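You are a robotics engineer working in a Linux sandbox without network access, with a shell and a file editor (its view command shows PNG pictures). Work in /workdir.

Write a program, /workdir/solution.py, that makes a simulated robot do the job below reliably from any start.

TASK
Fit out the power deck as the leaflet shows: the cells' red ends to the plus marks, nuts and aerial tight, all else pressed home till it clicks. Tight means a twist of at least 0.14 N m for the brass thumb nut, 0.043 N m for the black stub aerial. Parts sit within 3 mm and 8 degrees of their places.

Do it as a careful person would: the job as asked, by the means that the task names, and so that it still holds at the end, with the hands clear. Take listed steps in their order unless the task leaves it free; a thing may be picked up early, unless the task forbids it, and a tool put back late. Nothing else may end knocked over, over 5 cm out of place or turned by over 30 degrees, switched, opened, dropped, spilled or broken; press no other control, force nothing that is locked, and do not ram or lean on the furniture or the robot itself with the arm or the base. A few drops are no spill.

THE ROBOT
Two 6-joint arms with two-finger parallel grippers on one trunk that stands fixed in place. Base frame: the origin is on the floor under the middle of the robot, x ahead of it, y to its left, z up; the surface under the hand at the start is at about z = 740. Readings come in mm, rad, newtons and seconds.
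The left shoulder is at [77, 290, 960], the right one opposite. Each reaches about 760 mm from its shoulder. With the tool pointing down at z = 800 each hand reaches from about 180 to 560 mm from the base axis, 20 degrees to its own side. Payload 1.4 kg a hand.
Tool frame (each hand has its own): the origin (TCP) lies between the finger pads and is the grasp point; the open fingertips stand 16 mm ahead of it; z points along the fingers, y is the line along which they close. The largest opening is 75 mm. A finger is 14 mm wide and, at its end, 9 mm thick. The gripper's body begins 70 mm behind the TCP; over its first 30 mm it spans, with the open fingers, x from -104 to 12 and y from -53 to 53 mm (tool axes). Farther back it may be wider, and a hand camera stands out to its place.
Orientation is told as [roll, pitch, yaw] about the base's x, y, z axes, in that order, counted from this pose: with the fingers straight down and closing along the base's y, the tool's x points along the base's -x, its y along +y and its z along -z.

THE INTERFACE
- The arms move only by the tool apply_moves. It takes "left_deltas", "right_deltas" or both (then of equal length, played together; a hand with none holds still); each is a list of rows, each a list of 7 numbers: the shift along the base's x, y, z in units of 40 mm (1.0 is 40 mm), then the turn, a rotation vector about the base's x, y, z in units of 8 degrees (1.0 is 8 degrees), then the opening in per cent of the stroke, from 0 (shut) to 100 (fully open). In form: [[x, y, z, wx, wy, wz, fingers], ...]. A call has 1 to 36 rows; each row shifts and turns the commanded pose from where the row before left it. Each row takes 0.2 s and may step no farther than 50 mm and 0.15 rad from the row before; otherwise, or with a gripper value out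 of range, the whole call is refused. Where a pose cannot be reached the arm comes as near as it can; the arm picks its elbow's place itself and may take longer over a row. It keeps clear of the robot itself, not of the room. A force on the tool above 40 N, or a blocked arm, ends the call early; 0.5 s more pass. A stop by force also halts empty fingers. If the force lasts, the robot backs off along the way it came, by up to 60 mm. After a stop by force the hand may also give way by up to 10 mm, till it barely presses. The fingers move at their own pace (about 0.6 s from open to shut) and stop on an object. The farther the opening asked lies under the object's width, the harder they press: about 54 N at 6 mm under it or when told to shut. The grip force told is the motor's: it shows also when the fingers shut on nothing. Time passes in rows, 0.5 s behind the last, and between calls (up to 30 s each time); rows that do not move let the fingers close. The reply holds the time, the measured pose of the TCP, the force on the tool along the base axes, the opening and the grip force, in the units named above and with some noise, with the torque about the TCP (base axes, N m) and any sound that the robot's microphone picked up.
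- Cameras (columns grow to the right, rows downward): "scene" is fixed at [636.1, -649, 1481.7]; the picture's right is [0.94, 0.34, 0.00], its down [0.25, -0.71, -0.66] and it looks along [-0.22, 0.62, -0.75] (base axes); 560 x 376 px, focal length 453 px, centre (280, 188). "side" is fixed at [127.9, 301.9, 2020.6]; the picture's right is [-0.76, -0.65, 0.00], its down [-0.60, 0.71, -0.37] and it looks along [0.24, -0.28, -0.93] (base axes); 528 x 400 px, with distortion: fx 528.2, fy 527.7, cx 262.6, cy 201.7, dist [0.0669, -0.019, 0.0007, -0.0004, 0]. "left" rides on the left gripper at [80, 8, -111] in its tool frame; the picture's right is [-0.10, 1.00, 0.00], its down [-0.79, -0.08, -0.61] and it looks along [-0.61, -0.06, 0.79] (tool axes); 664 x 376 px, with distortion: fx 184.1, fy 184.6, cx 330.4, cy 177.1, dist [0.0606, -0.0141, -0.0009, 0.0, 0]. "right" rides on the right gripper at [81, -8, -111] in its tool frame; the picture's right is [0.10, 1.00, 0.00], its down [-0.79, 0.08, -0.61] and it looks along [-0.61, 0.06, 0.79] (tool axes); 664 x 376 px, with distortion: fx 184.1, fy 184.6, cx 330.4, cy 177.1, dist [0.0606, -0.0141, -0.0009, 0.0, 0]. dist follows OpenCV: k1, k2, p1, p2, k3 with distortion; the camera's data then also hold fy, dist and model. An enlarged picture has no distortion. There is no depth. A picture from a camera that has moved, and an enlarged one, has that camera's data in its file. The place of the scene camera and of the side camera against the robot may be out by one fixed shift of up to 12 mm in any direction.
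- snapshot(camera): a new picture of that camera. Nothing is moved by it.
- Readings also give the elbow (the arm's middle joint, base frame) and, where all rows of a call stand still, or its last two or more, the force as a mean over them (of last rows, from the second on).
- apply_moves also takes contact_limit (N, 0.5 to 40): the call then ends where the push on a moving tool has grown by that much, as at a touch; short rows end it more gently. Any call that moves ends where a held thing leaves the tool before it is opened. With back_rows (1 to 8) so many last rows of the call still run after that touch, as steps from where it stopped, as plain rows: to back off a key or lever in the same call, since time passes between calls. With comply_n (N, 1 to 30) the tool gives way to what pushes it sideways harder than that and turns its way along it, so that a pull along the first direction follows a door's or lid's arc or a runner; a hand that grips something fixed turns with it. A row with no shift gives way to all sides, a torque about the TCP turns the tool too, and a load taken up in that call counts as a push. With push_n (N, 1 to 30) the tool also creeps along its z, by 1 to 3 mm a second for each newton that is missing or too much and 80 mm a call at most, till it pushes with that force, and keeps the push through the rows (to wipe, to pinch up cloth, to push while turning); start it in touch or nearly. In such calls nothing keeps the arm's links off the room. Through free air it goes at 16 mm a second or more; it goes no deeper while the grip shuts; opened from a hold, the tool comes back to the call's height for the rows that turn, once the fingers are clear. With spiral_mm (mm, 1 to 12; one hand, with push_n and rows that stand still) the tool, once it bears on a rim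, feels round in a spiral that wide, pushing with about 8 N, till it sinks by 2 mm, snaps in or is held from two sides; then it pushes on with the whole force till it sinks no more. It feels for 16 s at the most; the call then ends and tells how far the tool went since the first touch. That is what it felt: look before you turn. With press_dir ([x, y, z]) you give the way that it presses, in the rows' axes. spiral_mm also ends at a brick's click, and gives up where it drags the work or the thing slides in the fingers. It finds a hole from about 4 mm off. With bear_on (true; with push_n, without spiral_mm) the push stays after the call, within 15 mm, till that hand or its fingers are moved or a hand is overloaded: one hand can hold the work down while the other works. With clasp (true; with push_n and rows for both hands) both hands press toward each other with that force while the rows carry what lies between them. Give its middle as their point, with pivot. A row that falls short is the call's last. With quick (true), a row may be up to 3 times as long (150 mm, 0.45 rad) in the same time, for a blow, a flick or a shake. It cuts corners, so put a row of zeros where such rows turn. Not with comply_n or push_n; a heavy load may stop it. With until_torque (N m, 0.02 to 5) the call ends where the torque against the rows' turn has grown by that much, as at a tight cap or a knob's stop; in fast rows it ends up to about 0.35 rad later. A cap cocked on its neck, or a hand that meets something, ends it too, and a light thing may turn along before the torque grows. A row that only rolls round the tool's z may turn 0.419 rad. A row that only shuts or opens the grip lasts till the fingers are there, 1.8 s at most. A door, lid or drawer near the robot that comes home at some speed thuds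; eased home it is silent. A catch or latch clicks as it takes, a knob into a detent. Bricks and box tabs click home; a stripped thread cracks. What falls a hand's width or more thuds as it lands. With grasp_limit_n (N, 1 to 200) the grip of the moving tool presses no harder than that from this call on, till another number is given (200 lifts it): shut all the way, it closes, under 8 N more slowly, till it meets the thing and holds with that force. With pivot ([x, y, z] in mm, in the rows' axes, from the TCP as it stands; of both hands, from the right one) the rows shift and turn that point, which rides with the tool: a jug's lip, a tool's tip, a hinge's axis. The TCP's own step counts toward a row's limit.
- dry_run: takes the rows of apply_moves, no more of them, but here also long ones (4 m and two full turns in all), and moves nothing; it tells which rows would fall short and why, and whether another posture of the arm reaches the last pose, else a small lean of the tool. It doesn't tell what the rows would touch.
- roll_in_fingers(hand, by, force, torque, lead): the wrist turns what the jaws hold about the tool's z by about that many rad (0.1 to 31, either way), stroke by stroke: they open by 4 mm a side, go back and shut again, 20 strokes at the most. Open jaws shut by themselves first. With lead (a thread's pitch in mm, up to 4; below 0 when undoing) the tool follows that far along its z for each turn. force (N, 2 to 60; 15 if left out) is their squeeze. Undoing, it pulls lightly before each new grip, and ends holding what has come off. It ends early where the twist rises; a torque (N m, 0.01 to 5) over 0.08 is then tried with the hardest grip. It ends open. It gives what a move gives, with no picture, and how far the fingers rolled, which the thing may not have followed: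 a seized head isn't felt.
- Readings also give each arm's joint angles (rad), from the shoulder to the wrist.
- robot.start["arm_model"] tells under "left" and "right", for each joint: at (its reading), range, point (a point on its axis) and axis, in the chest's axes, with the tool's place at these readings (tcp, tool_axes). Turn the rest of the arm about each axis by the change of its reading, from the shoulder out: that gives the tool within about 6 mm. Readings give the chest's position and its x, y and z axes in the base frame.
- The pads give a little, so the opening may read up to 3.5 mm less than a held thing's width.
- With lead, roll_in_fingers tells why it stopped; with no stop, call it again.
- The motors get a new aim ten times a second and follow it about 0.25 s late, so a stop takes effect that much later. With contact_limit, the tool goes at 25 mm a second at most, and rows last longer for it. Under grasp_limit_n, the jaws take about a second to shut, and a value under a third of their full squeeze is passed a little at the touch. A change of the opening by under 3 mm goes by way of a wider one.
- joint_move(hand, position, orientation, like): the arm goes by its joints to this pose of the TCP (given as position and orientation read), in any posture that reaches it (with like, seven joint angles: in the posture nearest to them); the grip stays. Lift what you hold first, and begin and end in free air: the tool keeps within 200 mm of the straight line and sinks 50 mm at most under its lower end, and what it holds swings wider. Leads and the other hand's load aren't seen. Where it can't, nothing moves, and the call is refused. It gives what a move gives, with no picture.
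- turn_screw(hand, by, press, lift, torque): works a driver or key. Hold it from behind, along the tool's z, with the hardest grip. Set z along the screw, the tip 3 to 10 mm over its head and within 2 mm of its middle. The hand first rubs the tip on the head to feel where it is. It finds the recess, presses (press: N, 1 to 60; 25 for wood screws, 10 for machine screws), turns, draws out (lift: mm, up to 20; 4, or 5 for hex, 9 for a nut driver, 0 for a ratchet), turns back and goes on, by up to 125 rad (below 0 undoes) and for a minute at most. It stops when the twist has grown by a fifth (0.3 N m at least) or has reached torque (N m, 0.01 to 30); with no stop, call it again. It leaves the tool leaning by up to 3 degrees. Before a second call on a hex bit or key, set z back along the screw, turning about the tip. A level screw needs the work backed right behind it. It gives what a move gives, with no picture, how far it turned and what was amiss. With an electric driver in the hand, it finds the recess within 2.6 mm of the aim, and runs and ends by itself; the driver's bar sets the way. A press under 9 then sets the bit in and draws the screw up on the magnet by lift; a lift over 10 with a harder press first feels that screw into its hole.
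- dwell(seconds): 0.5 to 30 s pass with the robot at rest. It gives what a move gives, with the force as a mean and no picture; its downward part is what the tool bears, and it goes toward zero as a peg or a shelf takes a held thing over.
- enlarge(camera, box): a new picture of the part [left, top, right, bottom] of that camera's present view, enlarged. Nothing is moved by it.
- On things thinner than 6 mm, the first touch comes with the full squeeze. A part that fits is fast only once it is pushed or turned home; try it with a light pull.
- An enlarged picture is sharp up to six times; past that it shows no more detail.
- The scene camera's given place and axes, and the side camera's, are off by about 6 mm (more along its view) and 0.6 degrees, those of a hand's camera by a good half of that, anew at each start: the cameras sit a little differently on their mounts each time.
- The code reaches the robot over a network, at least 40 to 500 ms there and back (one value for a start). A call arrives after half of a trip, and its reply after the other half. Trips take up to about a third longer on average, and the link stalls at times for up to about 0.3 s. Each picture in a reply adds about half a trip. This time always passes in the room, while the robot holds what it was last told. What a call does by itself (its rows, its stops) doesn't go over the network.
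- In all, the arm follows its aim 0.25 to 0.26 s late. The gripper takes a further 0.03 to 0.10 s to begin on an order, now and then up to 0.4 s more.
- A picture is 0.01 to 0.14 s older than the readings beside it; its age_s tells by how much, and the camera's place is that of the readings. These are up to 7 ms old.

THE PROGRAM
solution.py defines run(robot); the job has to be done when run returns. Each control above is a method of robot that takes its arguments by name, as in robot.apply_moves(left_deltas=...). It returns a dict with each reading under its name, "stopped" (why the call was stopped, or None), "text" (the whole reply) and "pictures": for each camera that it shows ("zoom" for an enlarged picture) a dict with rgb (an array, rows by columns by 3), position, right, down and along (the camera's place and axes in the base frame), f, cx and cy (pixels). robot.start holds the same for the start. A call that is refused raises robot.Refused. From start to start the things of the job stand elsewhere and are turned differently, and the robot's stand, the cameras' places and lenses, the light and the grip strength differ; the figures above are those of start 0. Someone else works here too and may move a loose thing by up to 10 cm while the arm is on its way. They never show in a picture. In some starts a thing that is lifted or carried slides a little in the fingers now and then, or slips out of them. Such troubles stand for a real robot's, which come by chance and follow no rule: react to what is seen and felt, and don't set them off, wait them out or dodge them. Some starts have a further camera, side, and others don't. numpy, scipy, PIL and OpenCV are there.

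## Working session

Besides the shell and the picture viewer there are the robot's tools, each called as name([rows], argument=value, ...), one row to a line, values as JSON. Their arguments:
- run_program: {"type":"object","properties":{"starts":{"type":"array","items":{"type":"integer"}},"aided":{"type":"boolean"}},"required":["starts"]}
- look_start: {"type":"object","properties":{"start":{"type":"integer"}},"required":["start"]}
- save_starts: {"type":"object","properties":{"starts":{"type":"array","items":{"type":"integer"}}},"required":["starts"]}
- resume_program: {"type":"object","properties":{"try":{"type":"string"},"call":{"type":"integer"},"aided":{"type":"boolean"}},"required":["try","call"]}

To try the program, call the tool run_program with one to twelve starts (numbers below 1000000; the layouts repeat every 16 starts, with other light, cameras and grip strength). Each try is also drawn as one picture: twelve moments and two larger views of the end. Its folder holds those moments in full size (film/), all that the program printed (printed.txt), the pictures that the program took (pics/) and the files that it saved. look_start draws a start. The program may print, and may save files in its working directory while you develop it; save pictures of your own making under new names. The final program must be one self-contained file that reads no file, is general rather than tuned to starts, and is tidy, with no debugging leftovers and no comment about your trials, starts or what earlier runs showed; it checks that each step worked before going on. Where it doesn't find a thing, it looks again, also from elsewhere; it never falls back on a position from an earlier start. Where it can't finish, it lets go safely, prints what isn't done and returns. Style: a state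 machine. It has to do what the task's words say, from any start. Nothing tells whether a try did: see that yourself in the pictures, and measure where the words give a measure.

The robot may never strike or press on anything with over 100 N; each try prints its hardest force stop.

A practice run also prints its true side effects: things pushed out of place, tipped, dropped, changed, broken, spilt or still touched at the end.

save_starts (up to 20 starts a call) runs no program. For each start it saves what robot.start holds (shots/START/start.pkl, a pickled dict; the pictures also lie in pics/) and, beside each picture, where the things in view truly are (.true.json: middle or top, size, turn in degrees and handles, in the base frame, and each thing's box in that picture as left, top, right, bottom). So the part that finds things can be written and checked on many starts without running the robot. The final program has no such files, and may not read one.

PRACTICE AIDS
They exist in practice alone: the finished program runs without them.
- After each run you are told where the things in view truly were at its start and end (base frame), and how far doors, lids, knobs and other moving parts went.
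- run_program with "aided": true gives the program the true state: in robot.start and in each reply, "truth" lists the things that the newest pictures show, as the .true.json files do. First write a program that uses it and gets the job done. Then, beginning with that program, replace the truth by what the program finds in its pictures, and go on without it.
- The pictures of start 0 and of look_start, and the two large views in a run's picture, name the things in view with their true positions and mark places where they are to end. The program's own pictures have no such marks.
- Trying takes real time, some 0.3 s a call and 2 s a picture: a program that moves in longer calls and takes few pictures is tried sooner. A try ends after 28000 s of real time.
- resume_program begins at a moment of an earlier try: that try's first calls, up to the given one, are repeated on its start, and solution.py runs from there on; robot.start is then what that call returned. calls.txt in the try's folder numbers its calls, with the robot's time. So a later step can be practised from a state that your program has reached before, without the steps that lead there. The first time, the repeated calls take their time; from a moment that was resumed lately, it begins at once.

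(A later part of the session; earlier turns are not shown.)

run_program(starts=[608,625,642,659,676,693,710,727,744,761,778,796])

```text
start 608: the program ran to its end; ended at 2145 s after 904 calls; force stops 0; side effects: none; picture: runs/026_start608/film.png
truly, at the start (base frame, mm): green main board middle [574.0, 109.0, 755.0], turned -115.0 degrees; brass thumb nut middle [280.0, 40.0, 749.0], turned 147.0 degrees; brass thumb nut middle [630.0, -28.0, 749.0], turned -55.0 degrees; teal round cell middle [340.0, 194.0, 749.0], turned -130.0 degrees; teal round cell middle [302.0, 99.0, 749.0], turned 29.0 degrees; orange cell clamp middle [425.0, -345.0, 745.0], turned -14.0 degrees; finned motor driver middle [478.0, -135.0, 750.0], turned 5.0 degrees; finned motor driver middle [474.0, -82.0, 750.0], turned 122.0 degrees; green charger module middle [400.0, -246.0, 748.0], turned -98.0 degrees; red fuse middle [289.0, -14.0, 743.0], turned 155.0 degrees; blue fuse middle [360.0, -195.0, 745.0], turned 90.0 degrees; black relay middle [551.0, -357.0, 752.0], turned -170.0 degrees; grey radio receiver middle [454.0, 120.0, 750.0], turned 119.0 degrees; black stub aerial middle [625.0, -290.0, 771.0], turned 174.0 degrees; yellow arming link middle [283.0, -142.0, 756.0], turned -74.0 degrees; black mudguard middle [325.0, -455.0, 750.0], turned -88.0 degrees
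truly, at the end (base frame, mm): green main board middle [399.0, -107.0, 762.0], turned -91.0 degrees; brass thumb nut middle [380.0, -54.0, 768.0], turned 75.0 degrees; brass thumb nut middle [380.0, -158.0, 768.0], turned -78.0 degrees; teal round cell middle [363.0, 6.0, 763.0], turned -91.0 degrees; teal round cell middle [397.0, 6.0, 763.0], turned -90.0 degrees; orange cell clamp middle [380.0, 28.0, 778.0], turned -90.0 degrees; finned motor driver middle [413.0, -93.0, 769.0], turned 89.0 degrees; finned motor driver middle [413.0, -63.0, 769.0], turned 89.0 degrees; green charger module middle [412.0, -133.0, 767.0], turned -92.0 degrees; red fuse middle [383.0, -80.0, 769.0], turned -91.0 degrees; blue fuse middle [383.0, -102.0, 768.0], turned -91.0 degrees; black relay middle [381.0, -128.0, 771.0], turned -90.0 degrees; grey radio receiver middle [347.0, -90.0, 760.0], turned -92.0 degrees; black stub aerial middle [347.0, -99.0, 795.0], turned -137.0 degrees; yellow arming link middle [347.0, -134.0, 766.0], turned 90.0 degrees; black mudguard middle [325.0, -455.0, 750.0], turned -88.0 degrees
board: in place
thumb nut: tight at 0.33 N m
thumb nut: tight at 0.40 N m
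cell: clicked home
cell: clicked home
clamp: clicked home
charger: clicked home
driver: clicked home
driver: clicked home
blue fuse: clicked home
red fuse: clicked home
relay: clicked home
receiver: clicked home
arming link: clicked home
aerial: tight at 0.14 N m
receiver: clicked home
END None 0

start 625: the program ran to its end; ended at 1818 s after 893 calls; force stops 0; side effects: none; picture: runs/026_start625/film.png
truly, at the start (base frame, mm): green main board middle [544.0, 176.0, 755.0], turned -102.0 degrees; brass thumb nut middle [454.0, 242.0, 749.0], turned 72.0 degrees; brass thumb nut middle [465.0, 160.0, 749.0], turned -178.0 degrees; teal round cell middle [500.0, -106.0, 749.0], turned -164.0 degrees; teal round cell middle [569.0, 36.0, 757.0], turned -97.0 degrees; orange cell clamp middle [467.0, -219.0, 745.0], turned -65.0 degrees; finned motor driver middle [353.0, -177.0, 750.0], turned 135.0 degrees; finned motor driver middle [306.0, -110.0, 750.0], turned 84.0 degrees; green charger module middle [519.0, -278.0, 748.0], turned -169.0 degrees; red fuse middle [276.0, -68.0, 743.0], turned 78.0 degrees; blue fuse middle [555.0, -230.0, 743.0], turned 15.0 degrees; black relay middle [286.0, 23.0, 752.0], turned 64.0 degrees; grey radio receiver middle [284.0, 132.0, 750.0], turned 62.0 degrees; black stub aerial middle [596.0, -137.0, 771.0], turned 145.0 degrees; yellow arming link middle [586.0, -91.0, 756.0], turned 125.0 degrees; cream power deck middle [380.0, 40.0, 761.0], turned -90.0 degrees
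truly, at the end (base frame, mm): green main board middle [399.0, -6.0, 762.0], turned -90.0 degrees; brass thumb nut middle [380.0, 46.0, 768.0], turned 74.0 degrees; brass thumb nut middle [380.0, -58.0, 768.0], turned 154.0 degrees; teal round cell middle [397.0, 106.0, 762.0], turned -90.0 degrees; teal round cell middle [363.0, 106.0, 762.0], turned -90.0 degrees; orange cell clamp middle [380.0, 128.0, 778.0], turned -90.0 degrees; finned motor driver middle [413.0, 38.0, 769.0], turned 90.0 degrees; finned motor driver middle [413.0, 8.0, 769.0], turned 89.0 degrees; green charger module middle [413.0, -32.0, 767.0], turned -90.0 degrees; red fuse middle [383.0, 20.0, 769.0], turned 90.0 degrees; blue fuse middle [383.0, -1.0, 770.0], turned 90.0 degrees; black relay middle [382.0, -28.0, 771.0], turned 90.0 degrees; grey radio receiver middle [347.0, 10.0, 760.0], turned -92.0 degrees; black stub aerial middle [347.0, 1.0, 795.0], turned -49.0 degrees; yellow arming link middle [347.0, -34.0, 766.0], turned 90.0 degrees; pickup rear right wheel middle [352.0, -494.0, 766.0], turned to 0.0 degrees (shut 0.0, open 360.0)
truly, parts that move: pickup rear right wheel turns from 0 (shut) to 360 (open) degrees: 0 at the start, 0 to 0 on the way, 0 at the end
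board: in place
thumb nut: tight at 0.33 N m
thumb nut: tight at 0.29 N m
cell: clicked home
cell: clicked home
clamp: clicked home
charger: clicked home
driver: clicked home
driver: clicked home
blue fuse: clicked home
red fuse: clicked home
relay: clicked home
receiver: clicked home
arming link: clicked home
aerial: tight at 0.14 N m
receiver: clicked home
END None 0

start 642: the program ran to its end; ended at 2022 s after 934 calls; force stops 0; side effects: none; picture: runs/026_start642/film.png
truly, at the start (base frame, mm): green main board middle [553.0, 234.0, 755.0], turned -94.0 degrees; brass thumb nut middle [289.0, 199.0, 749.0], turned -152.0 degrees; brass thumb nut middle [412.0, 217.0, 749.0], turned 126.0 degrees; teal round cell middle [487.0, -123.0, 749.0], turned -58.0 degrees; teal round cell middle [486.0, 178.0, 749.0], turned -102.0 degrees; orange cell clamp middle [697.0, -243.0, 745.0], turned 129.0 degrees; finned motor driver middle [264.0, -29.0, 750.0], turned -113.0 degrees; finned motor driver middle [471.0, 43.0, 750.0], turned -75.0 degrees; green charger module middle [282.0, -96.0, 748.0], turned 91.0 degrees; red fuse middle [345.0, 269.0, 743.0], turned -82.0 degrees; blue fuse middle [391.0, -113.0, 743.0], turned -26.0 degrees; black relay middle [283.0, 34.0, 752.0], turned 180.0 degrees; grey radio receiver middle [396.0, 274.0, 750.0], turned 104.0 degrees; black stub aerial middle [591.0, -83.0, 771.0], turned 148.0 degrees; yellow arming link middle [389.0, -209.0, 756.0], turned -55.0 degrees; cream power deck middle [380.0, 40.0, 761.0], turned -90.0 degrees
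truly, at the end (base frame, mm): green main board middle [400.0, -6.0, 762.0], turned -90.0 degrees; brass thumb nut middle [380.0, -58.0, 768.0], turned -85.0 degrees; brass thumb nut middle [380.0, 46.0, 768.0], turned 149.0 degrees; teal round cell middle [363.0, 106.0, 763.0], turned -91.0 degrees; teal round cell middle [397.0, 106.0, 762.0], turned -90.0 degrees; orange cell clamp middle [381.0, 128.0, 778.0], turned 90.0 degrees; finned motor driver middle [414.0, 38.0, 769.0], turned -90.0 degrees; finned motor driver middle [414.0, 8.0, 769.0], turned -90.0 degrees; green charger module middle [414.0, -32.0, 767.0], turned -90.0 degrees; red fuse middle [384.0, 20.0, 769.0], turned 90.0 degrees; blue fuse middle [384.0, -2.0, 770.0], turned 89.0 degrees; black relay middle [383.0, -28.0, 771.0], turned -91.0 degrees; grey radio receiver middle [347.0, 10.0, 760.0], turned -91.0 degrees; black stub aerial middle [347.0, 1.0, 795.0], turned -30.0 degrees; yellow arming link middle [347.0, -34.0, 766.0], turned 90.0 degrees; pickup rear right wheel middle [352.0, -494.0, 766.0], turned to 0.0 degrees (shut 0.0, open 360.0)
truly, parts that move: pickup rear right wheel turns from 0 (shut) to 360 (open) degrees: 0 at the start, 0 to 0 on the way, 0 at the end
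board: in place
thumb nut: tight at 0.29 N m
thumb nut: tight at 0.38 N m
cell: clicked home
cell: clicked home
clamp: clicked home
charger: clicked home
driver: clicked home
driver: clicked home
blue fuse: clicked home
red fuse: clicked home
relay: clicked home
receiver: clicked home
arming link: clicked home
aerial: tight at 0.18 N m
receiver: clicked home
END None 0

start 659: the program ran to its end; ended at 1930 s after 951 calls; force stops 0; side effects: none; picture: runs/026_start659/film.png
truly, at the start (base frame, mm): green main board middle [505.0, 181.0, 755.0], turned -86.0 degrees; brass thumb nut middle [218.0, 82.0, 749.0], turned 26.0 degrees; brass thumb nut middle [567.0, 0.0, 749.0], turned -50.0 degrees; teal round cell middle [251.0, 202.0, 749.0], turned 69.0 degrees; teal round cell middle [343.0, 189.0, 749.0], turned 100.0 degrees; orange cell clamp middle [568.0, -310.0, 745.0], turned -58.0 degrees; finned motor driver middle [531.0, -181.0, 750.0], turned -93.0 degrees; finned motor driver middle [463.0, -328.0, 750.0], turned 107.0 degrees; green charger module middle [343.0, -208.0, 748.0], turned -140.0 degrees; red fuse middle [275.0, -260.0, 743.0], turned -60.0 degrees; blue fuse middle [443.0, -172.0, 743.0], turned -101.0 degrees; black relay middle [428.0, 84.0, 752.0], turned 143.0 degrees; grey radio receiver middle [408.0, 177.0, 750.0], turned -106.0 degrees; black stub aerial middle [595.0, -117.0, 771.0], turned -169.0 degrees; yellow arming link middle [423.0, -10.0, 756.0], turned -72.0 degrees; black mudguard middle [275.0, -405.0, 750.0], turned -88.0 degrees
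truly, at the end (base frame, mm): green main board middle [348.0, -56.0, 762.0], turned -90.0 degrees; brass thumb nut middle [330.0, -4.0, 768.0], turned -31.0 degrees; brass thumb nut middle [330.0, -108.0, 768.0], turned -136.0 degrees; teal round cell middle [313.0, 56.0, 763.0], turned -90.0 degrees; teal round cell middle [347.0, 56.0, 763.0], turned -90.0 degrees; orange cell clamp middle [330.0, 78.0, 778.0], turned -90.0 degrees; finned motor driver middle [362.0, -42.0, 769.0], turned 90.0 degrees; finned motor driver middle [363.0, -12.0, 769.0], turned 90.0 degrees; green charger module middle [362.0, -82.0, 767.0], turned -90.0 degrees; red fuse middle [332.0, -30.0, 769.0], turned -90.0 degrees; blue fuse middle [332.0, -52.0, 769.0], turned -90.0 degrees; black relay middle [331.0, -78.0, 772.0], turned 90.0 degrees; grey radio receiver middle [297.0, -40.0, 760.0], turned -92.0 degrees; black stub aerial middle [297.0, -49.0, 795.0], turned -174.0 degrees; yellow arming link middle [297.0, -84.0, 766.0], turned -90.0 degrees; black mudguard middle [275.0, -405.0, 750.0], turned -88.0 degrees
board: in place
thumb nut: tight at 0.36 N m
thumb nut: tight at 0.33 N m
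cell: clicked home
cell: clicked home
clamp: clicked home
charger: clicked home
driver: clicked home
driver: clicked home
blue fuse: clicked home
trouble: a part slipped out of the fingers
red fuse: clicked home
relay: clicked home
trouble: a part slipped out of the fingers
receiver: clicked home
arming link: clicked home
aerial: tight at 0.14 N m
receiver: clicked home
END None 0

start 676: the program ran to its end; ended at 2363 s after 1211 calls; force stops 0; side effects: none; picture: runs/026_start676/film.png
truly, at the start (base frame, mm): green main board middle [484.0, 146.0, 755.0], turned -95.0 degrees; brass thumb nut middle [310.0, 152.0, 749.0], turned -113.0 degrees; brass thumb nut middle [397.0, 208.0, 749.0], turned -12.0 degrees; teal round cell middle [564.0, -22.0, 749.0], turned 90.0 degrees; teal round cell middle [577.0, 214.0, 749.0], turned 121.0 degrees; orange cell clamp middle [430.0, -310.0, 745.0], turned -82.0 degrees; finned motor driver middle [218.0, -23.0, 750.0], turned -17.0 degrees; finned motor driver middle [467.0, -209.0, 750.0], turned -37.0 degrees; green charger module middle [388.0, -194.0, 748.0], turned -147.0 degrees; red fuse middle [422.0, -44.0, 743.0], turned -12.0 degrees; blue fuse middle [590.0, -301.0, 743.0], turned -144.0 degrees; black relay middle [245.0, -204.0, 752.0], turned -175.0 degrees; grey radio receiver middle [420.0, 94.0, 750.0], turned 91.0 degrees; black stub aerial middle [589.0, -186.0, 771.0], turned 164.0 degrees; yellow arming link middle [430.0, -107.0, 756.0], turned 41.0 degrees; black mudguard middle [275.0, -405.0, 750.0], turned -88.0 degrees
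truly, at the end (base frame, mm): green main board middle [348.0, -56.0, 762.0], turned -90.0 degrees; brass thumb nut middle [330.0, -4.0, 768.0], turned -134.0 degrees; brass thumb nut middle [330.0, -108.0, 768.0], turned -76.0 degrees; teal round cell middle [347.0, 56.0, 763.0], turned -90.0 degrees; teal round cell middle [313.0, 56.0, 763.0], turned -91.0 degrees; orange cell clamp middle [330.0, 78.0, 778.0], turned -90.0 degrees; finned motor driver middle [362.0, -12.0, 769.0], turned -90.0 degrees; finned motor driver middle [362.0, -42.0, 769.0], turned -90.0 degrees; green charger module middle [362.0, -83.0, 767.0], turned -90.0 degrees; red fuse middle [332.0, -30.0, 769.0], turned 90.0 degrees; blue fuse middle [332.0, -52.0, 769.0], turned -90.0 degrees; black relay middle [331.0, -78.0, 772.0], turned -91.0 degrees; grey radio receiver middle [297.0, -40.0, 760.0], turned -92.0 degrees; black stub aerial middle [297.0, -49.0, 795.0], turned 167.0 degrees; yellow arming link middle [297.0, -84.0, 766.0], turned 89.0 degrees; black mudguard middle [275.0, -405.0, 750.0], turned -88.0 degrees
board: in place
thumb nut: tight at 0.35 N m
thumb nut: tight at 0.30 N m
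cell: clicked home
cell: clicked home
clamp: clicked home
charger: clicked home
driver: clicked home
driver: clicked home
blue fuse: clicked home
red fuse: clicked home
relay: clicked home
receiver: clicked home
arming link: clicked home
aerial: tight at 0.20 N m
receiver: clicked home
END None 0

start 693: the program ran to its end; ended at 2006 s after 957 calls; force stops 0; side effects: none; picture: runs/026_start693/film.png
truly, at the start (base frame, mm): green main board middle [591.0, 189.0, 755.0], turned -103.0 degrees; brass thumb nut middle [394.0, 212.0, 749.0], turned -27.0 degrees; brass thumb nut middle [645.0, 38.0, 749.0], turned -102.0 degrees; teal round cell middle [474.0, -123.0, 749.0], turned -96.0 degrees; teal round cell middle [290.0, 59.0, 749.0], turned -76.0 degrees; orange cell clamp middle [404.0, -213.0, 745.0], turned 166.0 degrees; finned motor driver middle [466.0, -26.0, 750.0], turned 167.0 degrees; finned motor driver middle [610.0, -224.0, 750.0], turned -137.0 degrees; green charger module middle [316.0, -124.0, 748.0], turned -4.0 degrees; red fuse middle [544.0, -259.0, 743.0], turned -61.0 degrees; blue fuse middle [496.0, 145.0, 743.0], turned -130.0 degrees; black relay middle [289.0, 123.0, 752.0], turned 117.0 degrees; grey radio receiver middle [346.0, 273.0, 750.0], turned 32.0 degrees; black stub aerial middle [561.0, -152.0, 771.0], turned 161.0 degrees; yellow arming link middle [652.0, -56.0, 756.0], turned -117.0 degrees; pickup rear right wheel middle [352.0, -494.0, 766.0], turned to 0.0 degrees (shut 0.0, open 360.0)
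truly, at the end (base frame, mm): green main board middle [399.0, -6.0, 762.0], turned -90.0 degrees; brass thumb nut middle [380.0, 46.0, 768.0], turned -141.0 degrees; brass thumb nut middle [380.0, -58.0, 768.0], turned 133.0 degrees; teal round cell middle [397.0, 106.0, 762.0], turned -90.0 degrees; teal round cell middle [363.0, 106.0, 763.0], turned -91.0 degrees; orange cell clamp middle [380.0, 128.0, 778.0], turned -90.0 degrees; finned motor driver middle [413.0, 8.0, 769.0], turned 90.0 degrees; finned motor driver middle [414.0, 38.0, 769.0], turned -91.0 degrees; green charger module middle [413.0, -33.0, 767.0], turned -90.0 degrees; red fuse middle [383.0, 20.0, 769.0], turned -90.0 degrees; blue fuse middle [383.0, -2.0, 769.0], turned 90.0 degrees; black relay middle [382.0, -28.0, 771.0], turned 89.0 degrees; grey radio receiver middle [347.0, 10.0, 760.0], turned -92.0 degrees; black stub aerial middle [347.0, 1.0, 795.0], turned 78.0 degrees; yellow arming link middle [347.0, -34.0, 766.0], turned -90.0 degrees; pickup rear right wheel middle [352.0, -494.0, 766.0], turned to 0.0 degrees (shut 0.0, open 360.0)
truly, parts that move: pickup rear right wheel turns from 0 (shut) to 360 (open) degrees: 0 at the start, 0 to 0 on the way, 0 at the end
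board: in place
thumb nut: tight at 0.29 N m
thumb nut: tight at 0.33 N m
cell: clicked home
cell: clicked home
clamp: clicked home
charger: clicked home
driver: clicked home
driver: clicked home
blue fuse: clicked home
red fuse: clicked home
relay: clicked home
receiver: clicked home
arming link: clicked home
aerial: tight at 0.13 N m
receiver: clicked home
END None 0

start 710: the program ran to its end; ended at 1924 s after 918 calls; force stops 0; side effects: none; picture: runs/026_start710/film.png
truly, at the start (base frame, mm): green main board middle [494.0, 68.0, 755.0], turned -87.0 degrees; brass thumb nut middle [265.0, 121.0, 749.0], turned 46.0 degrees; brass thumb nut middle [419.0, 95.0, 749.0], turned -55.0 degrees; teal round cell middle [232.0, 45.0, 749.0], turned 72.0 degrees; teal round cell middle [301.0, 55.0, 749.0], turned 55.0 degrees; orange cell clamp middle [520.0, -382.0, 745.0], turned -114.0 degrees; finned motor driver middle [281.0, -433.0, 750.0], turned -177.0 degrees; finned motor driver middle [416.0, -118.0, 750.0], turned -148.0 degrees; green charger module middle [496.0, -271.0, 748.0], turned -25.0 degrees; red fuse middle [593.0, -170.0, 743.0], turned -29.0 degrees; blue fuse middle [237.0, -94.0, 743.0], turned -137.0 degrees; black relay middle [223.0, -228.0, 752.0], turned 78.0 degrees; grey radio receiver middle [371.0, 88.0, 750.0], turned 110.0 degrees; black stub aerial middle [505.0, -324.0, 771.0], turned 143.0 degrees; yellow arming link middle [431.0, -239.0, 756.0], turned -174.0 degrees; cream power deck middle [330.0, -110.0, 761.0], turned -90.0 degrees
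truly, at the end (base frame, mm): green main board middle [349.0, -156.0, 762.0], turned -91.0 degrees; brass thumb nut middle [330.0, -208.0, 768.0], turned -79.0 degrees; brass thumb nut middle [330.0, -104.0, 768.0], turned 16.0 degrees; teal round cell middle [347.0, -44.0, 763.0], turned -91.0 degrees; teal round cell middle [313.0, -44.0, 762.0], turned -90.0 degrees; orange cell clamp middle [330.0, -22.0, 778.0], turned -90.0 degrees; finned motor driver middle [363.0, -143.0, 769.0], turned 89.0 degrees; finned motor driver middle [363.0, -113.0, 769.0], turned 89.0 degrees; green charger module middle [363.0, -183.0, 767.0], turned -91.0 degrees; red fuse middle [333.0, -130.0, 769.0], turned -91.0 degrees; blue fuse middle [333.0, -152.0, 768.0], turned 89.0 degrees; black relay middle [332.0, -178.0, 771.0], turned -91.0 degrees; grey radio receiver middle [297.0, -140.0, 760.0], turned -92.0 degrees; black stub aerial middle [297.0, -149.0, 795.0], turned -179.0 degrees; yellow arming link middle [297.0, -184.0, 766.0], turned -90.0 degrees; black mudguard middle [275.0, -505.0, 750.0], turned -88.0 degrees
board: in place
thumb nut: tight at 0.35 N m
thumb nut: tight at 0.29 N m
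cell: clicked home
cell: clicked home
clamp: clicked home
charger: clicked home
driver: clicked home
driver: clicked home
blue fuse: clicked home
cell: in place
clamp: clicked home
red fuse: clicked home
relay: clicked home
receiver: clicked home
arming link: clicked home
aerial: tight at 0.17 N m
receiver: clicked home
END None 0

start 727: the program ran to its end; ended at 2089 s after 975 calls; force stops 0; side effects: none; picture: runs/026_start727/film.png
truly, at the start (base frame, mm): green main board middle [529.0, 237.0, 755.0], turned -88.0 degrees; brass thumb nut middle [614.0, 165.0, 749.0], turned -110.0 degrees; brass thumb nut middle [276.0, -68.0, 749.0], turned 169.0 degrees; teal round cell middle [408.0, 273.0, 749.0], turned -172.0 degrees; teal round cell middle [472.0, 5.0, 749.0], turned -125.0 degrees; orange cell clamp middle [466.0, -152.0, 745.0], turned -105.0 degrees; finned motor driver middle [309.0, 194.0, 750.0], turned -125.0 degrees; finned motor driver middle [494.0, 142.0, 750.0], turned 48.0 degrees; green charger module middle [610.0, 110.0, 748.0], turned 63.0 degrees; red fuse middle [509.0, -268.0, 743.0], turned 58.0 degrees; blue fuse middle [619.0, -281.0, 743.0], turned -4.0 degrees; black relay middle [599.0, -55.0, 752.0], turned -11.0 degrees; grey radio receiver middle [365.0, 225.0, 750.0], turned 18.0 degrees; black stub aerial middle [551.0, -116.0, 771.0], turned -156.0 degrees; yellow arming link middle [262.0, 78.0, 756.0], turned -175.0 degrees; black mudguard middle [325.0, -355.0, 750.0], turned -88.0 degrees
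truly, at the end (base frame, mm): green main board middle [399.0, -5.0, 762.0], turned -90.0 degrees; brass thumb nut middle [380.0, 46.0, 768.0], turned -112.0 degrees; brass thumb nut middle [380.0, -58.0, 768.0], turned -166.0 degrees; teal round cell middle [363.0, 106.0, 762.0], turned -90.0 degrees; teal round cell middle [397.0, 106.0, 762.0], turned -91.0 degrees; orange cell clamp middle [380.0, 128.0, 778.0], turned -90.0 degrees; finned motor driver middle [413.0, 9.0, 769.0], turned -90.0 degrees; finned motor driver middle [413.0, 39.0, 769.0], turned -91.0 degrees; green charger module middle [413.0, -32.0, 767.0], turned -90.0 degrees; red fuse middle [383.0, 21.0, 769.0], turned 90.0 degrees; blue fuse middle [383.0, -1.0, 769.0], turned -90.0 degrees; black relay middle [382.0, -27.0, 773.0], turned 90.0 degrees; grey radio receiver middle [347.0, 10.0, 760.0], turned -92.0 degrees; black stub aerial middle [347.0, 1.0, 795.0], turned -22.0 degrees; yellow arming link middle [347.0, -34.0, 766.0], turned -90.0 degrees; pickup rear right wheel middle [352.0, -494.0, 766.0], turned to 0.0 degrees (shut 0.0, open 360.0)
truly, parts that move: pickup rear right wheel turns from 0 (shut) to 360 (open) degrees: 0 at the start, 0 to 0 on the way, 0 at the end
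board: in place
thumb nut: tight at 0.37 N m
thumb nut: tight at 0.35 N m
cell: clicked home
cell: clicked home
clamp: clicked home
charger: clicked home
driver: clicked home
driver: clicked home
blue fuse: clicked home
red fuse: clicked home
relay: clicked home
receiver: clicked home
arming link: clicked home
aerial: tight at 0.13 N m
receiver: clicked home
END None 0

start 744: the program ran to its end; ended at 1732 s after 871 calls; force stops 0; side effects: none; picture: runs/026_start744/film.png
truly, at the start (base frame, mm): green main board middle [486.0, 244.0, 755.0], turned -93.0 degrees; brass thumb nut middle [574.0, 181.0, 749.0], turned -65.0 degrees; brass thumb nut middle [384.0, 241.0, 749.0], turned -169.0 degrees; teal round cell middle [286.0, 48.0, 749.0], turned 77.0 degrees; teal round cell middle [514.0, -71.0, 749.0], turned -67.0 degrees; orange cell clamp middle [529.0, -261.0, 745.0], turned 79.0 degrees; finned motor driver middle [529.0, -171.0, 750.0], turned 112.0 degrees; finned motor driver middle [338.0, -157.0, 750.0], turned -96.0 degrees; green charger module middle [490.0, 142.0, 748.0], turned -45.0 degrees; red fuse middle [310.0, 244.0, 743.0], turned -137.0 degrees; blue fuse middle [285.0, -17.0, 743.0], turned -158.0 degrees; black relay middle [382.0, -212.0, 752.0], turned 91.0 degrees; grey radio receiver middle [626.0, 75.0, 750.0], turned -93.0 degrees; black stub aerial middle [448.0, -215.0, 771.0], turned -170.0 degrees; yellow arming link middle [461.0, -122.0, 756.0], turned 86.0 degrees; pickup rear right wheel middle [352.0, -494.0, 766.0], turned to 0.0 degrees (shut 0.0, open 360.0)
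truly, at the end (base frame, mm): green main board middle [400.0, -6.0, 762.0], turned -90.0 degrees; brass thumb nut middle [380.0, -59.0, 768.0], turned 55.0 degrees; brass thumb nut middle [380.0, 45.0, 768.0], turned -147.0 degrees; teal round cell middle [397.0, 105.0, 763.0], turned -90.0 degrees; teal round cell middle [363.0, 105.0, 762.0], turned -90.0 degrees; orange cell clamp middle [381.0, 127.0, 778.0], turned 90.0 degrees; finned motor driver middle [414.0, 37.0, 769.0], turned 90.0 degrees; finned motor driver middle [414.0, 7.0, 769.0], turned -90.0 degrees; green charger module middle [414.0, -33.0, 767.0], turned -90.0 degrees; red fuse middle [384.0, 20.0, 769.0], turned -90.0 degrees; blue fuse middle [384.0, -2.0, 769.0], turned 89.0 degrees; black relay middle [383.0, -28.0, 771.0], turned -91.0 degrees; grey radio receiver middle [347.0, 9.0, 760.0], turned -91.0 degrees; black stub aerial middle [347.0, 0.0, 795.0], turned -133.0 degrees; yellow arming link middle [347.0, -35.0, 766.0], turned 90.0 degrees; pickup rear right wheel middle [352.0, -494.0, 766.0], turned to 0.0 degrees (shut 0.0, open 360.0)
truly, parts that move: pickup rear right wheel turns from 0 (shut) to 360 (open) degrees: 0 at the start, 0 to 0 on the way, 0 at the end
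board: in place
thumb nut: tight at 0.30 N m
thumb nut: tight at 0.30 N m
cell: clicked home
cell: clicked home
clamp: clicked home
charger: clicked home
driver: clicked home
driver: clicked home
blue fuse: clicked home
red fuse: clicked home
relay: clicked home
trouble: a part slipped out of the fingers
receiver: clicked home
arming link: clicked home
aerial: tight at 0.13 N m
receiver: clicked home
END None 0

start 761: the program ran to its end; ended at 2392 s after 1028 calls; force stops 0; side effects: none; picture: runs/026_start761/film.png
truly, at the start (base frame, mm): green main board middle [597.0, 48.0, 755.0], turned -100.0 degrees; brass thumb nut middle [474.0, -140.0, 749.0], turned 84.0 degrees; brass thumb nut middle [289.0, -116.0, 749.0], turned 176.0 degrees; teal round cell middle [613.0, -240.0, 749.0], turned 163.0 degrees; teal round cell middle [497.0, -263.0, 749.0], turned -166.0 degrees; orange cell clamp middle [618.0, -380.0, 745.0], turned 175.0 degrees; finned motor driver middle [350.0, -331.0, 750.0], turned -83.0 degrees; finned motor driver middle [286.0, -220.0, 750.0], turned -59.0 degrees; green charger module middle [635.0, -169.0, 748.0], turned 24.0 degrees; red fuse middle [525.0, -426.0, 743.0], turned 139.0 degrees; blue fuse middle [369.0, 105.0, 743.0], turned 83.0 degrees; black relay middle [468.0, -191.0, 752.0], turned -33.0 degrees; grey radio receiver middle [457.0, 124.0, 750.0], turned -69.0 degrees; black stub aerial middle [531.0, -319.0, 771.0], turned 156.0 degrees; yellow arming link middle [275.0, -293.0, 756.0], turned 107.0 degrees; cream power deck middle [380.0, -110.0, 761.0], turned -90.0 degrees
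truly, at the end (base frame, mm): green main board middle [399.0, -157.0, 762.0], turned -91.0 degrees; brass thumb nut middle [379.0, -208.0, 768.0], turned 14.0 degrees; brass thumb nut middle [380.0, -104.0, 768.0], turned -124.0 degrees; teal round cell middle [363.0, -44.0, 763.0], turned -90.0 degrees; teal round cell middle [397.0, -44.0, 763.0], turned -91.0 degrees; orange cell clamp middle [380.0, -22.0, 778.0], turned 90.0 degrees; finned motor driver middle [413.0, -143.0, 769.0], turned -91.0 degrees; finned motor driver middle [413.0, -113.0, 769.0], turned -91.0 degrees; green charger module middle [412.0, -184.0, 767.0], turned -91.0 degrees; red fuse middle [383.0, -131.0, 769.0], turned -90.0 degrees; blue fuse middle [383.0, -153.0, 769.0], turned 89.0 degrees; black relay middle [381.0, -179.0, 771.0], turned -90.0 degrees; grey radio receiver middle [347.0, -140.0, 760.0], turned -92.0 degrees; black stub aerial middle [347.0, -149.0, 795.0], turned -75.0 degrees; yellow arming link middle [347.0, -184.0, 766.0], turned -90.0 degrees; black mudguard middle [325.0, -505.0, 750.0], turned -88.0 degrees
board: in place
thumb nut: tight at 0.31 N m
thumb nut: tight at 0.38 N m
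cell: clicked home
cell: clicked home
clamp: clicked home
charger: clicked home
driver: clicked home
driver: clicked home
blue fuse: clicked home
red fuse: clicked home
relay: clicked home
receiver: clicked home
arming link: clicked home
aerial: tight at 0.14 N m
receiver: clicked home
END None 0

start 778: the program ran to its end; ended at 1748 s after 877 calls; force stops 0; side effects: none; picture: runs/026_start778/film.png
truly, at the start (base frame, mm): green main board middle [576.0, 51.0, 755.0], turned -91.0 degrees; brass thumb nut middle [210.0, -40.0, 749.0], turned -157.0 degrees; brass thumb nut middle [219.0, 200.0, 749.0], turned -18.0 degrees; teal round cell middle [454.0, -204.0, 749.0], turned 135.0 degrees; teal round cell middle [327.0, 201.0, 749.0], turned -3.0 degrees; orange cell clamp middle [576.0, -78.0, 745.0], turned -166.0 degrees; finned motor driver middle [380.0, -183.0, 750.0], turned -165.0 degrees; finned motor driver middle [422.0, -112.0, 750.0], turned -1.0 degrees; green charger module middle [249.0, -277.0, 748.0], turned -177.0 degrees; red fuse middle [284.0, -223.0, 743.0], turned 129.0 degrees; blue fuse middle [474.0, -283.0, 743.0], turned 83.0 degrees; black relay middle [428.0, -333.0, 752.0], turned 106.0 degrees; grey radio receiver middle [246.0, 129.0, 750.0], turned 2.0 degrees; black stub aerial middle [531.0, -104.0, 771.0], turned -170.0 degrees; yellow arming link middle [610.0, -315.0, 756.0], turned 177.0 degrees; cream power deck middle [330.0, -10.0, 761.0], turned -90.0 degrees
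truly, at the end (base frame, mm): green main board middle [349.0, -56.0, 762.0], turned -90.0 degrees; brass thumb nut middle [330.0, -108.0, 768.0], turned 89.0 degrees; brass thumb nut middle [330.0, -4.0, 768.0], turned -97.0 degrees; teal round cell middle [347.0, 56.0, 762.0], turned -90.0 degrees; teal round cell middle [313.0, 56.0, 763.0], turned -90.0 degrees; orange cell clamp middle [330.0, 78.0, 778.0], turned -90.0 degrees; finned motor driver middle [363.0, -12.0, 769.0], turned -90.0 degrees; finned motor driver middle [363.0, -42.0, 769.0], turned -90.0 degrees; green charger module middle [363.0, -83.0, 767.0], turned -90.0 degrees; red fuse middle [333.0, -30.0, 769.0], turned -90.0 degrees; blue fuse middle [333.0, -52.0, 770.0], turned -90.0 degrees; black relay middle [332.0, -78.0, 772.0], turned 90.0 degrees; grey radio receiver middle [297.0, -40.0, 760.0], turned -90.0 degrees; black stub aerial middle [297.0, -49.0, 795.0], turned -50.0 degrees; yellow arming link middle [297.0, -84.0, 766.0], turned -90.0 degrees; black mudguard middle [275.0, -405.0, 750.0], turned -88.0 degrees
board: in place
thumb nut: tight at 0.35 N m
thumb nut: tight at 0.32 N m
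cell: clicked home
cell: clicked home
clamp: clicked home
charger: clicked home
driver: clicked home
driver: clicked home
blue fuse: clicked home
red fuse: clicked home
relay: clicked home
receiver: clicked home
arming link: clicked home
aerial: tight at 0.14 N m
receiver: clicked home
END None 0

start 796: the program ran to its end; ended at 2172 s after 875 calls; force stops 0; side effects: none; picture: runs/026_start796/film.png
truly, at the start (base frame, mm): green main board middle [346.0, 536.0, 755.0], turned -35.0 degrees; brass thumb nut middle [227.0, 423.0, 749.0], turned -40.0 degrees; brass thumb nut middle [362.0, 421.0, 749.0], turned 17.0 degrees; teal round cell middle [679.0, 172.0, 749.0], turned 157.0 degrees; teal round cell middle [518.0, 431.0, 749.0], turned -62.0 degrees; orange cell clamp middle [521.0, 243.0, 745.0], turned -6.0 degrees; finned motor driver middle [509.0, 104.0, 750.0], turned 30.0 degrees; finned motor driver middle [431.0, 110.0, 750.0], turned 2.0 degrees; green charger module middle [397.0, 65.0, 748.0], turned -108.0 degrees; red fuse middle [221.0, 364.0, 743.0], turned 121.0 degrees; blue fuse middle [480.0, 408.0, 743.0], turned 31.0 degrees; black relay middle [658.0, 301.0, 752.0], turned -48.0 degrees; grey radio receiver middle [234.0, 227.0, 750.0], turned 47.0 degrees; black stub aerial middle [577.0, 378.0, 771.0], turned -140.0 degrees; yellow arming link middle [609.0, 126.0, 756.0], turned -21.0 degrees; cream power deck middle [346.0, 262.0, 761.0], turned -45.0 degrees
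truly, at the end (base frame, mm): green main board middle [393.0, 243.0, 762.0], turned -45.0 degrees; brass thumb nut middle [416.0, 192.0, 768.0], turned -77.0 degrees; brass thumb nut middle [342.0, 266.0, 768.0], turned -103.0 degrees; teal round cell middle [288.0, 297.0, 763.0], turned -45.0 degrees; teal round cell middle [312.0, 321.0, 763.0], turned -46.0 degrees; orange cell clamp middle [285.0, 324.0, 778.0], turned -45.0 degrees; finned motor driver middle [393.0, 262.0, 769.0], turned 135.0 degrees; finned motor driver middle [372.0, 284.0, 769.0], turned -46.0 degrees; green charger module middle [421.0, 234.0, 767.0], turned -46.0 degrees; red fuse middle [363.0, 250.0, 770.0], turned 135.0 degrees; blue fuse middle [379.0, 234.0, 769.0], turned 135.0 degrees; black relay middle [396.0, 215.0, 772.0], turned -45.0 degrees; grey radio receiver middle [344.0, 217.0, 760.0], turned -46.0 degrees; black stub aerial middle [351.0, 211.0, 795.0], turned -86.0 degrees; yellow arming link middle [376.0, 186.0, 766.0], turned -44.0 degrees; board rest middle [346.0, 536.0, 745.0], turned -35.0 degrees
board: in place
thumb nut: tight at 0.34 N m
thumb nut: tight at 0.40 N m
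cell: clicked home
cell: clicked home
clamp: clicked home
charger: clicked home
driver: clicked home
driver: clicked home
blue fuse: clicked home
red fuse: clicked home
relay: clicked home
receiver: clicked home
arming link: clicked home
aerial: tight at 0.13 N m
receiver: clicked home
END None 0
```

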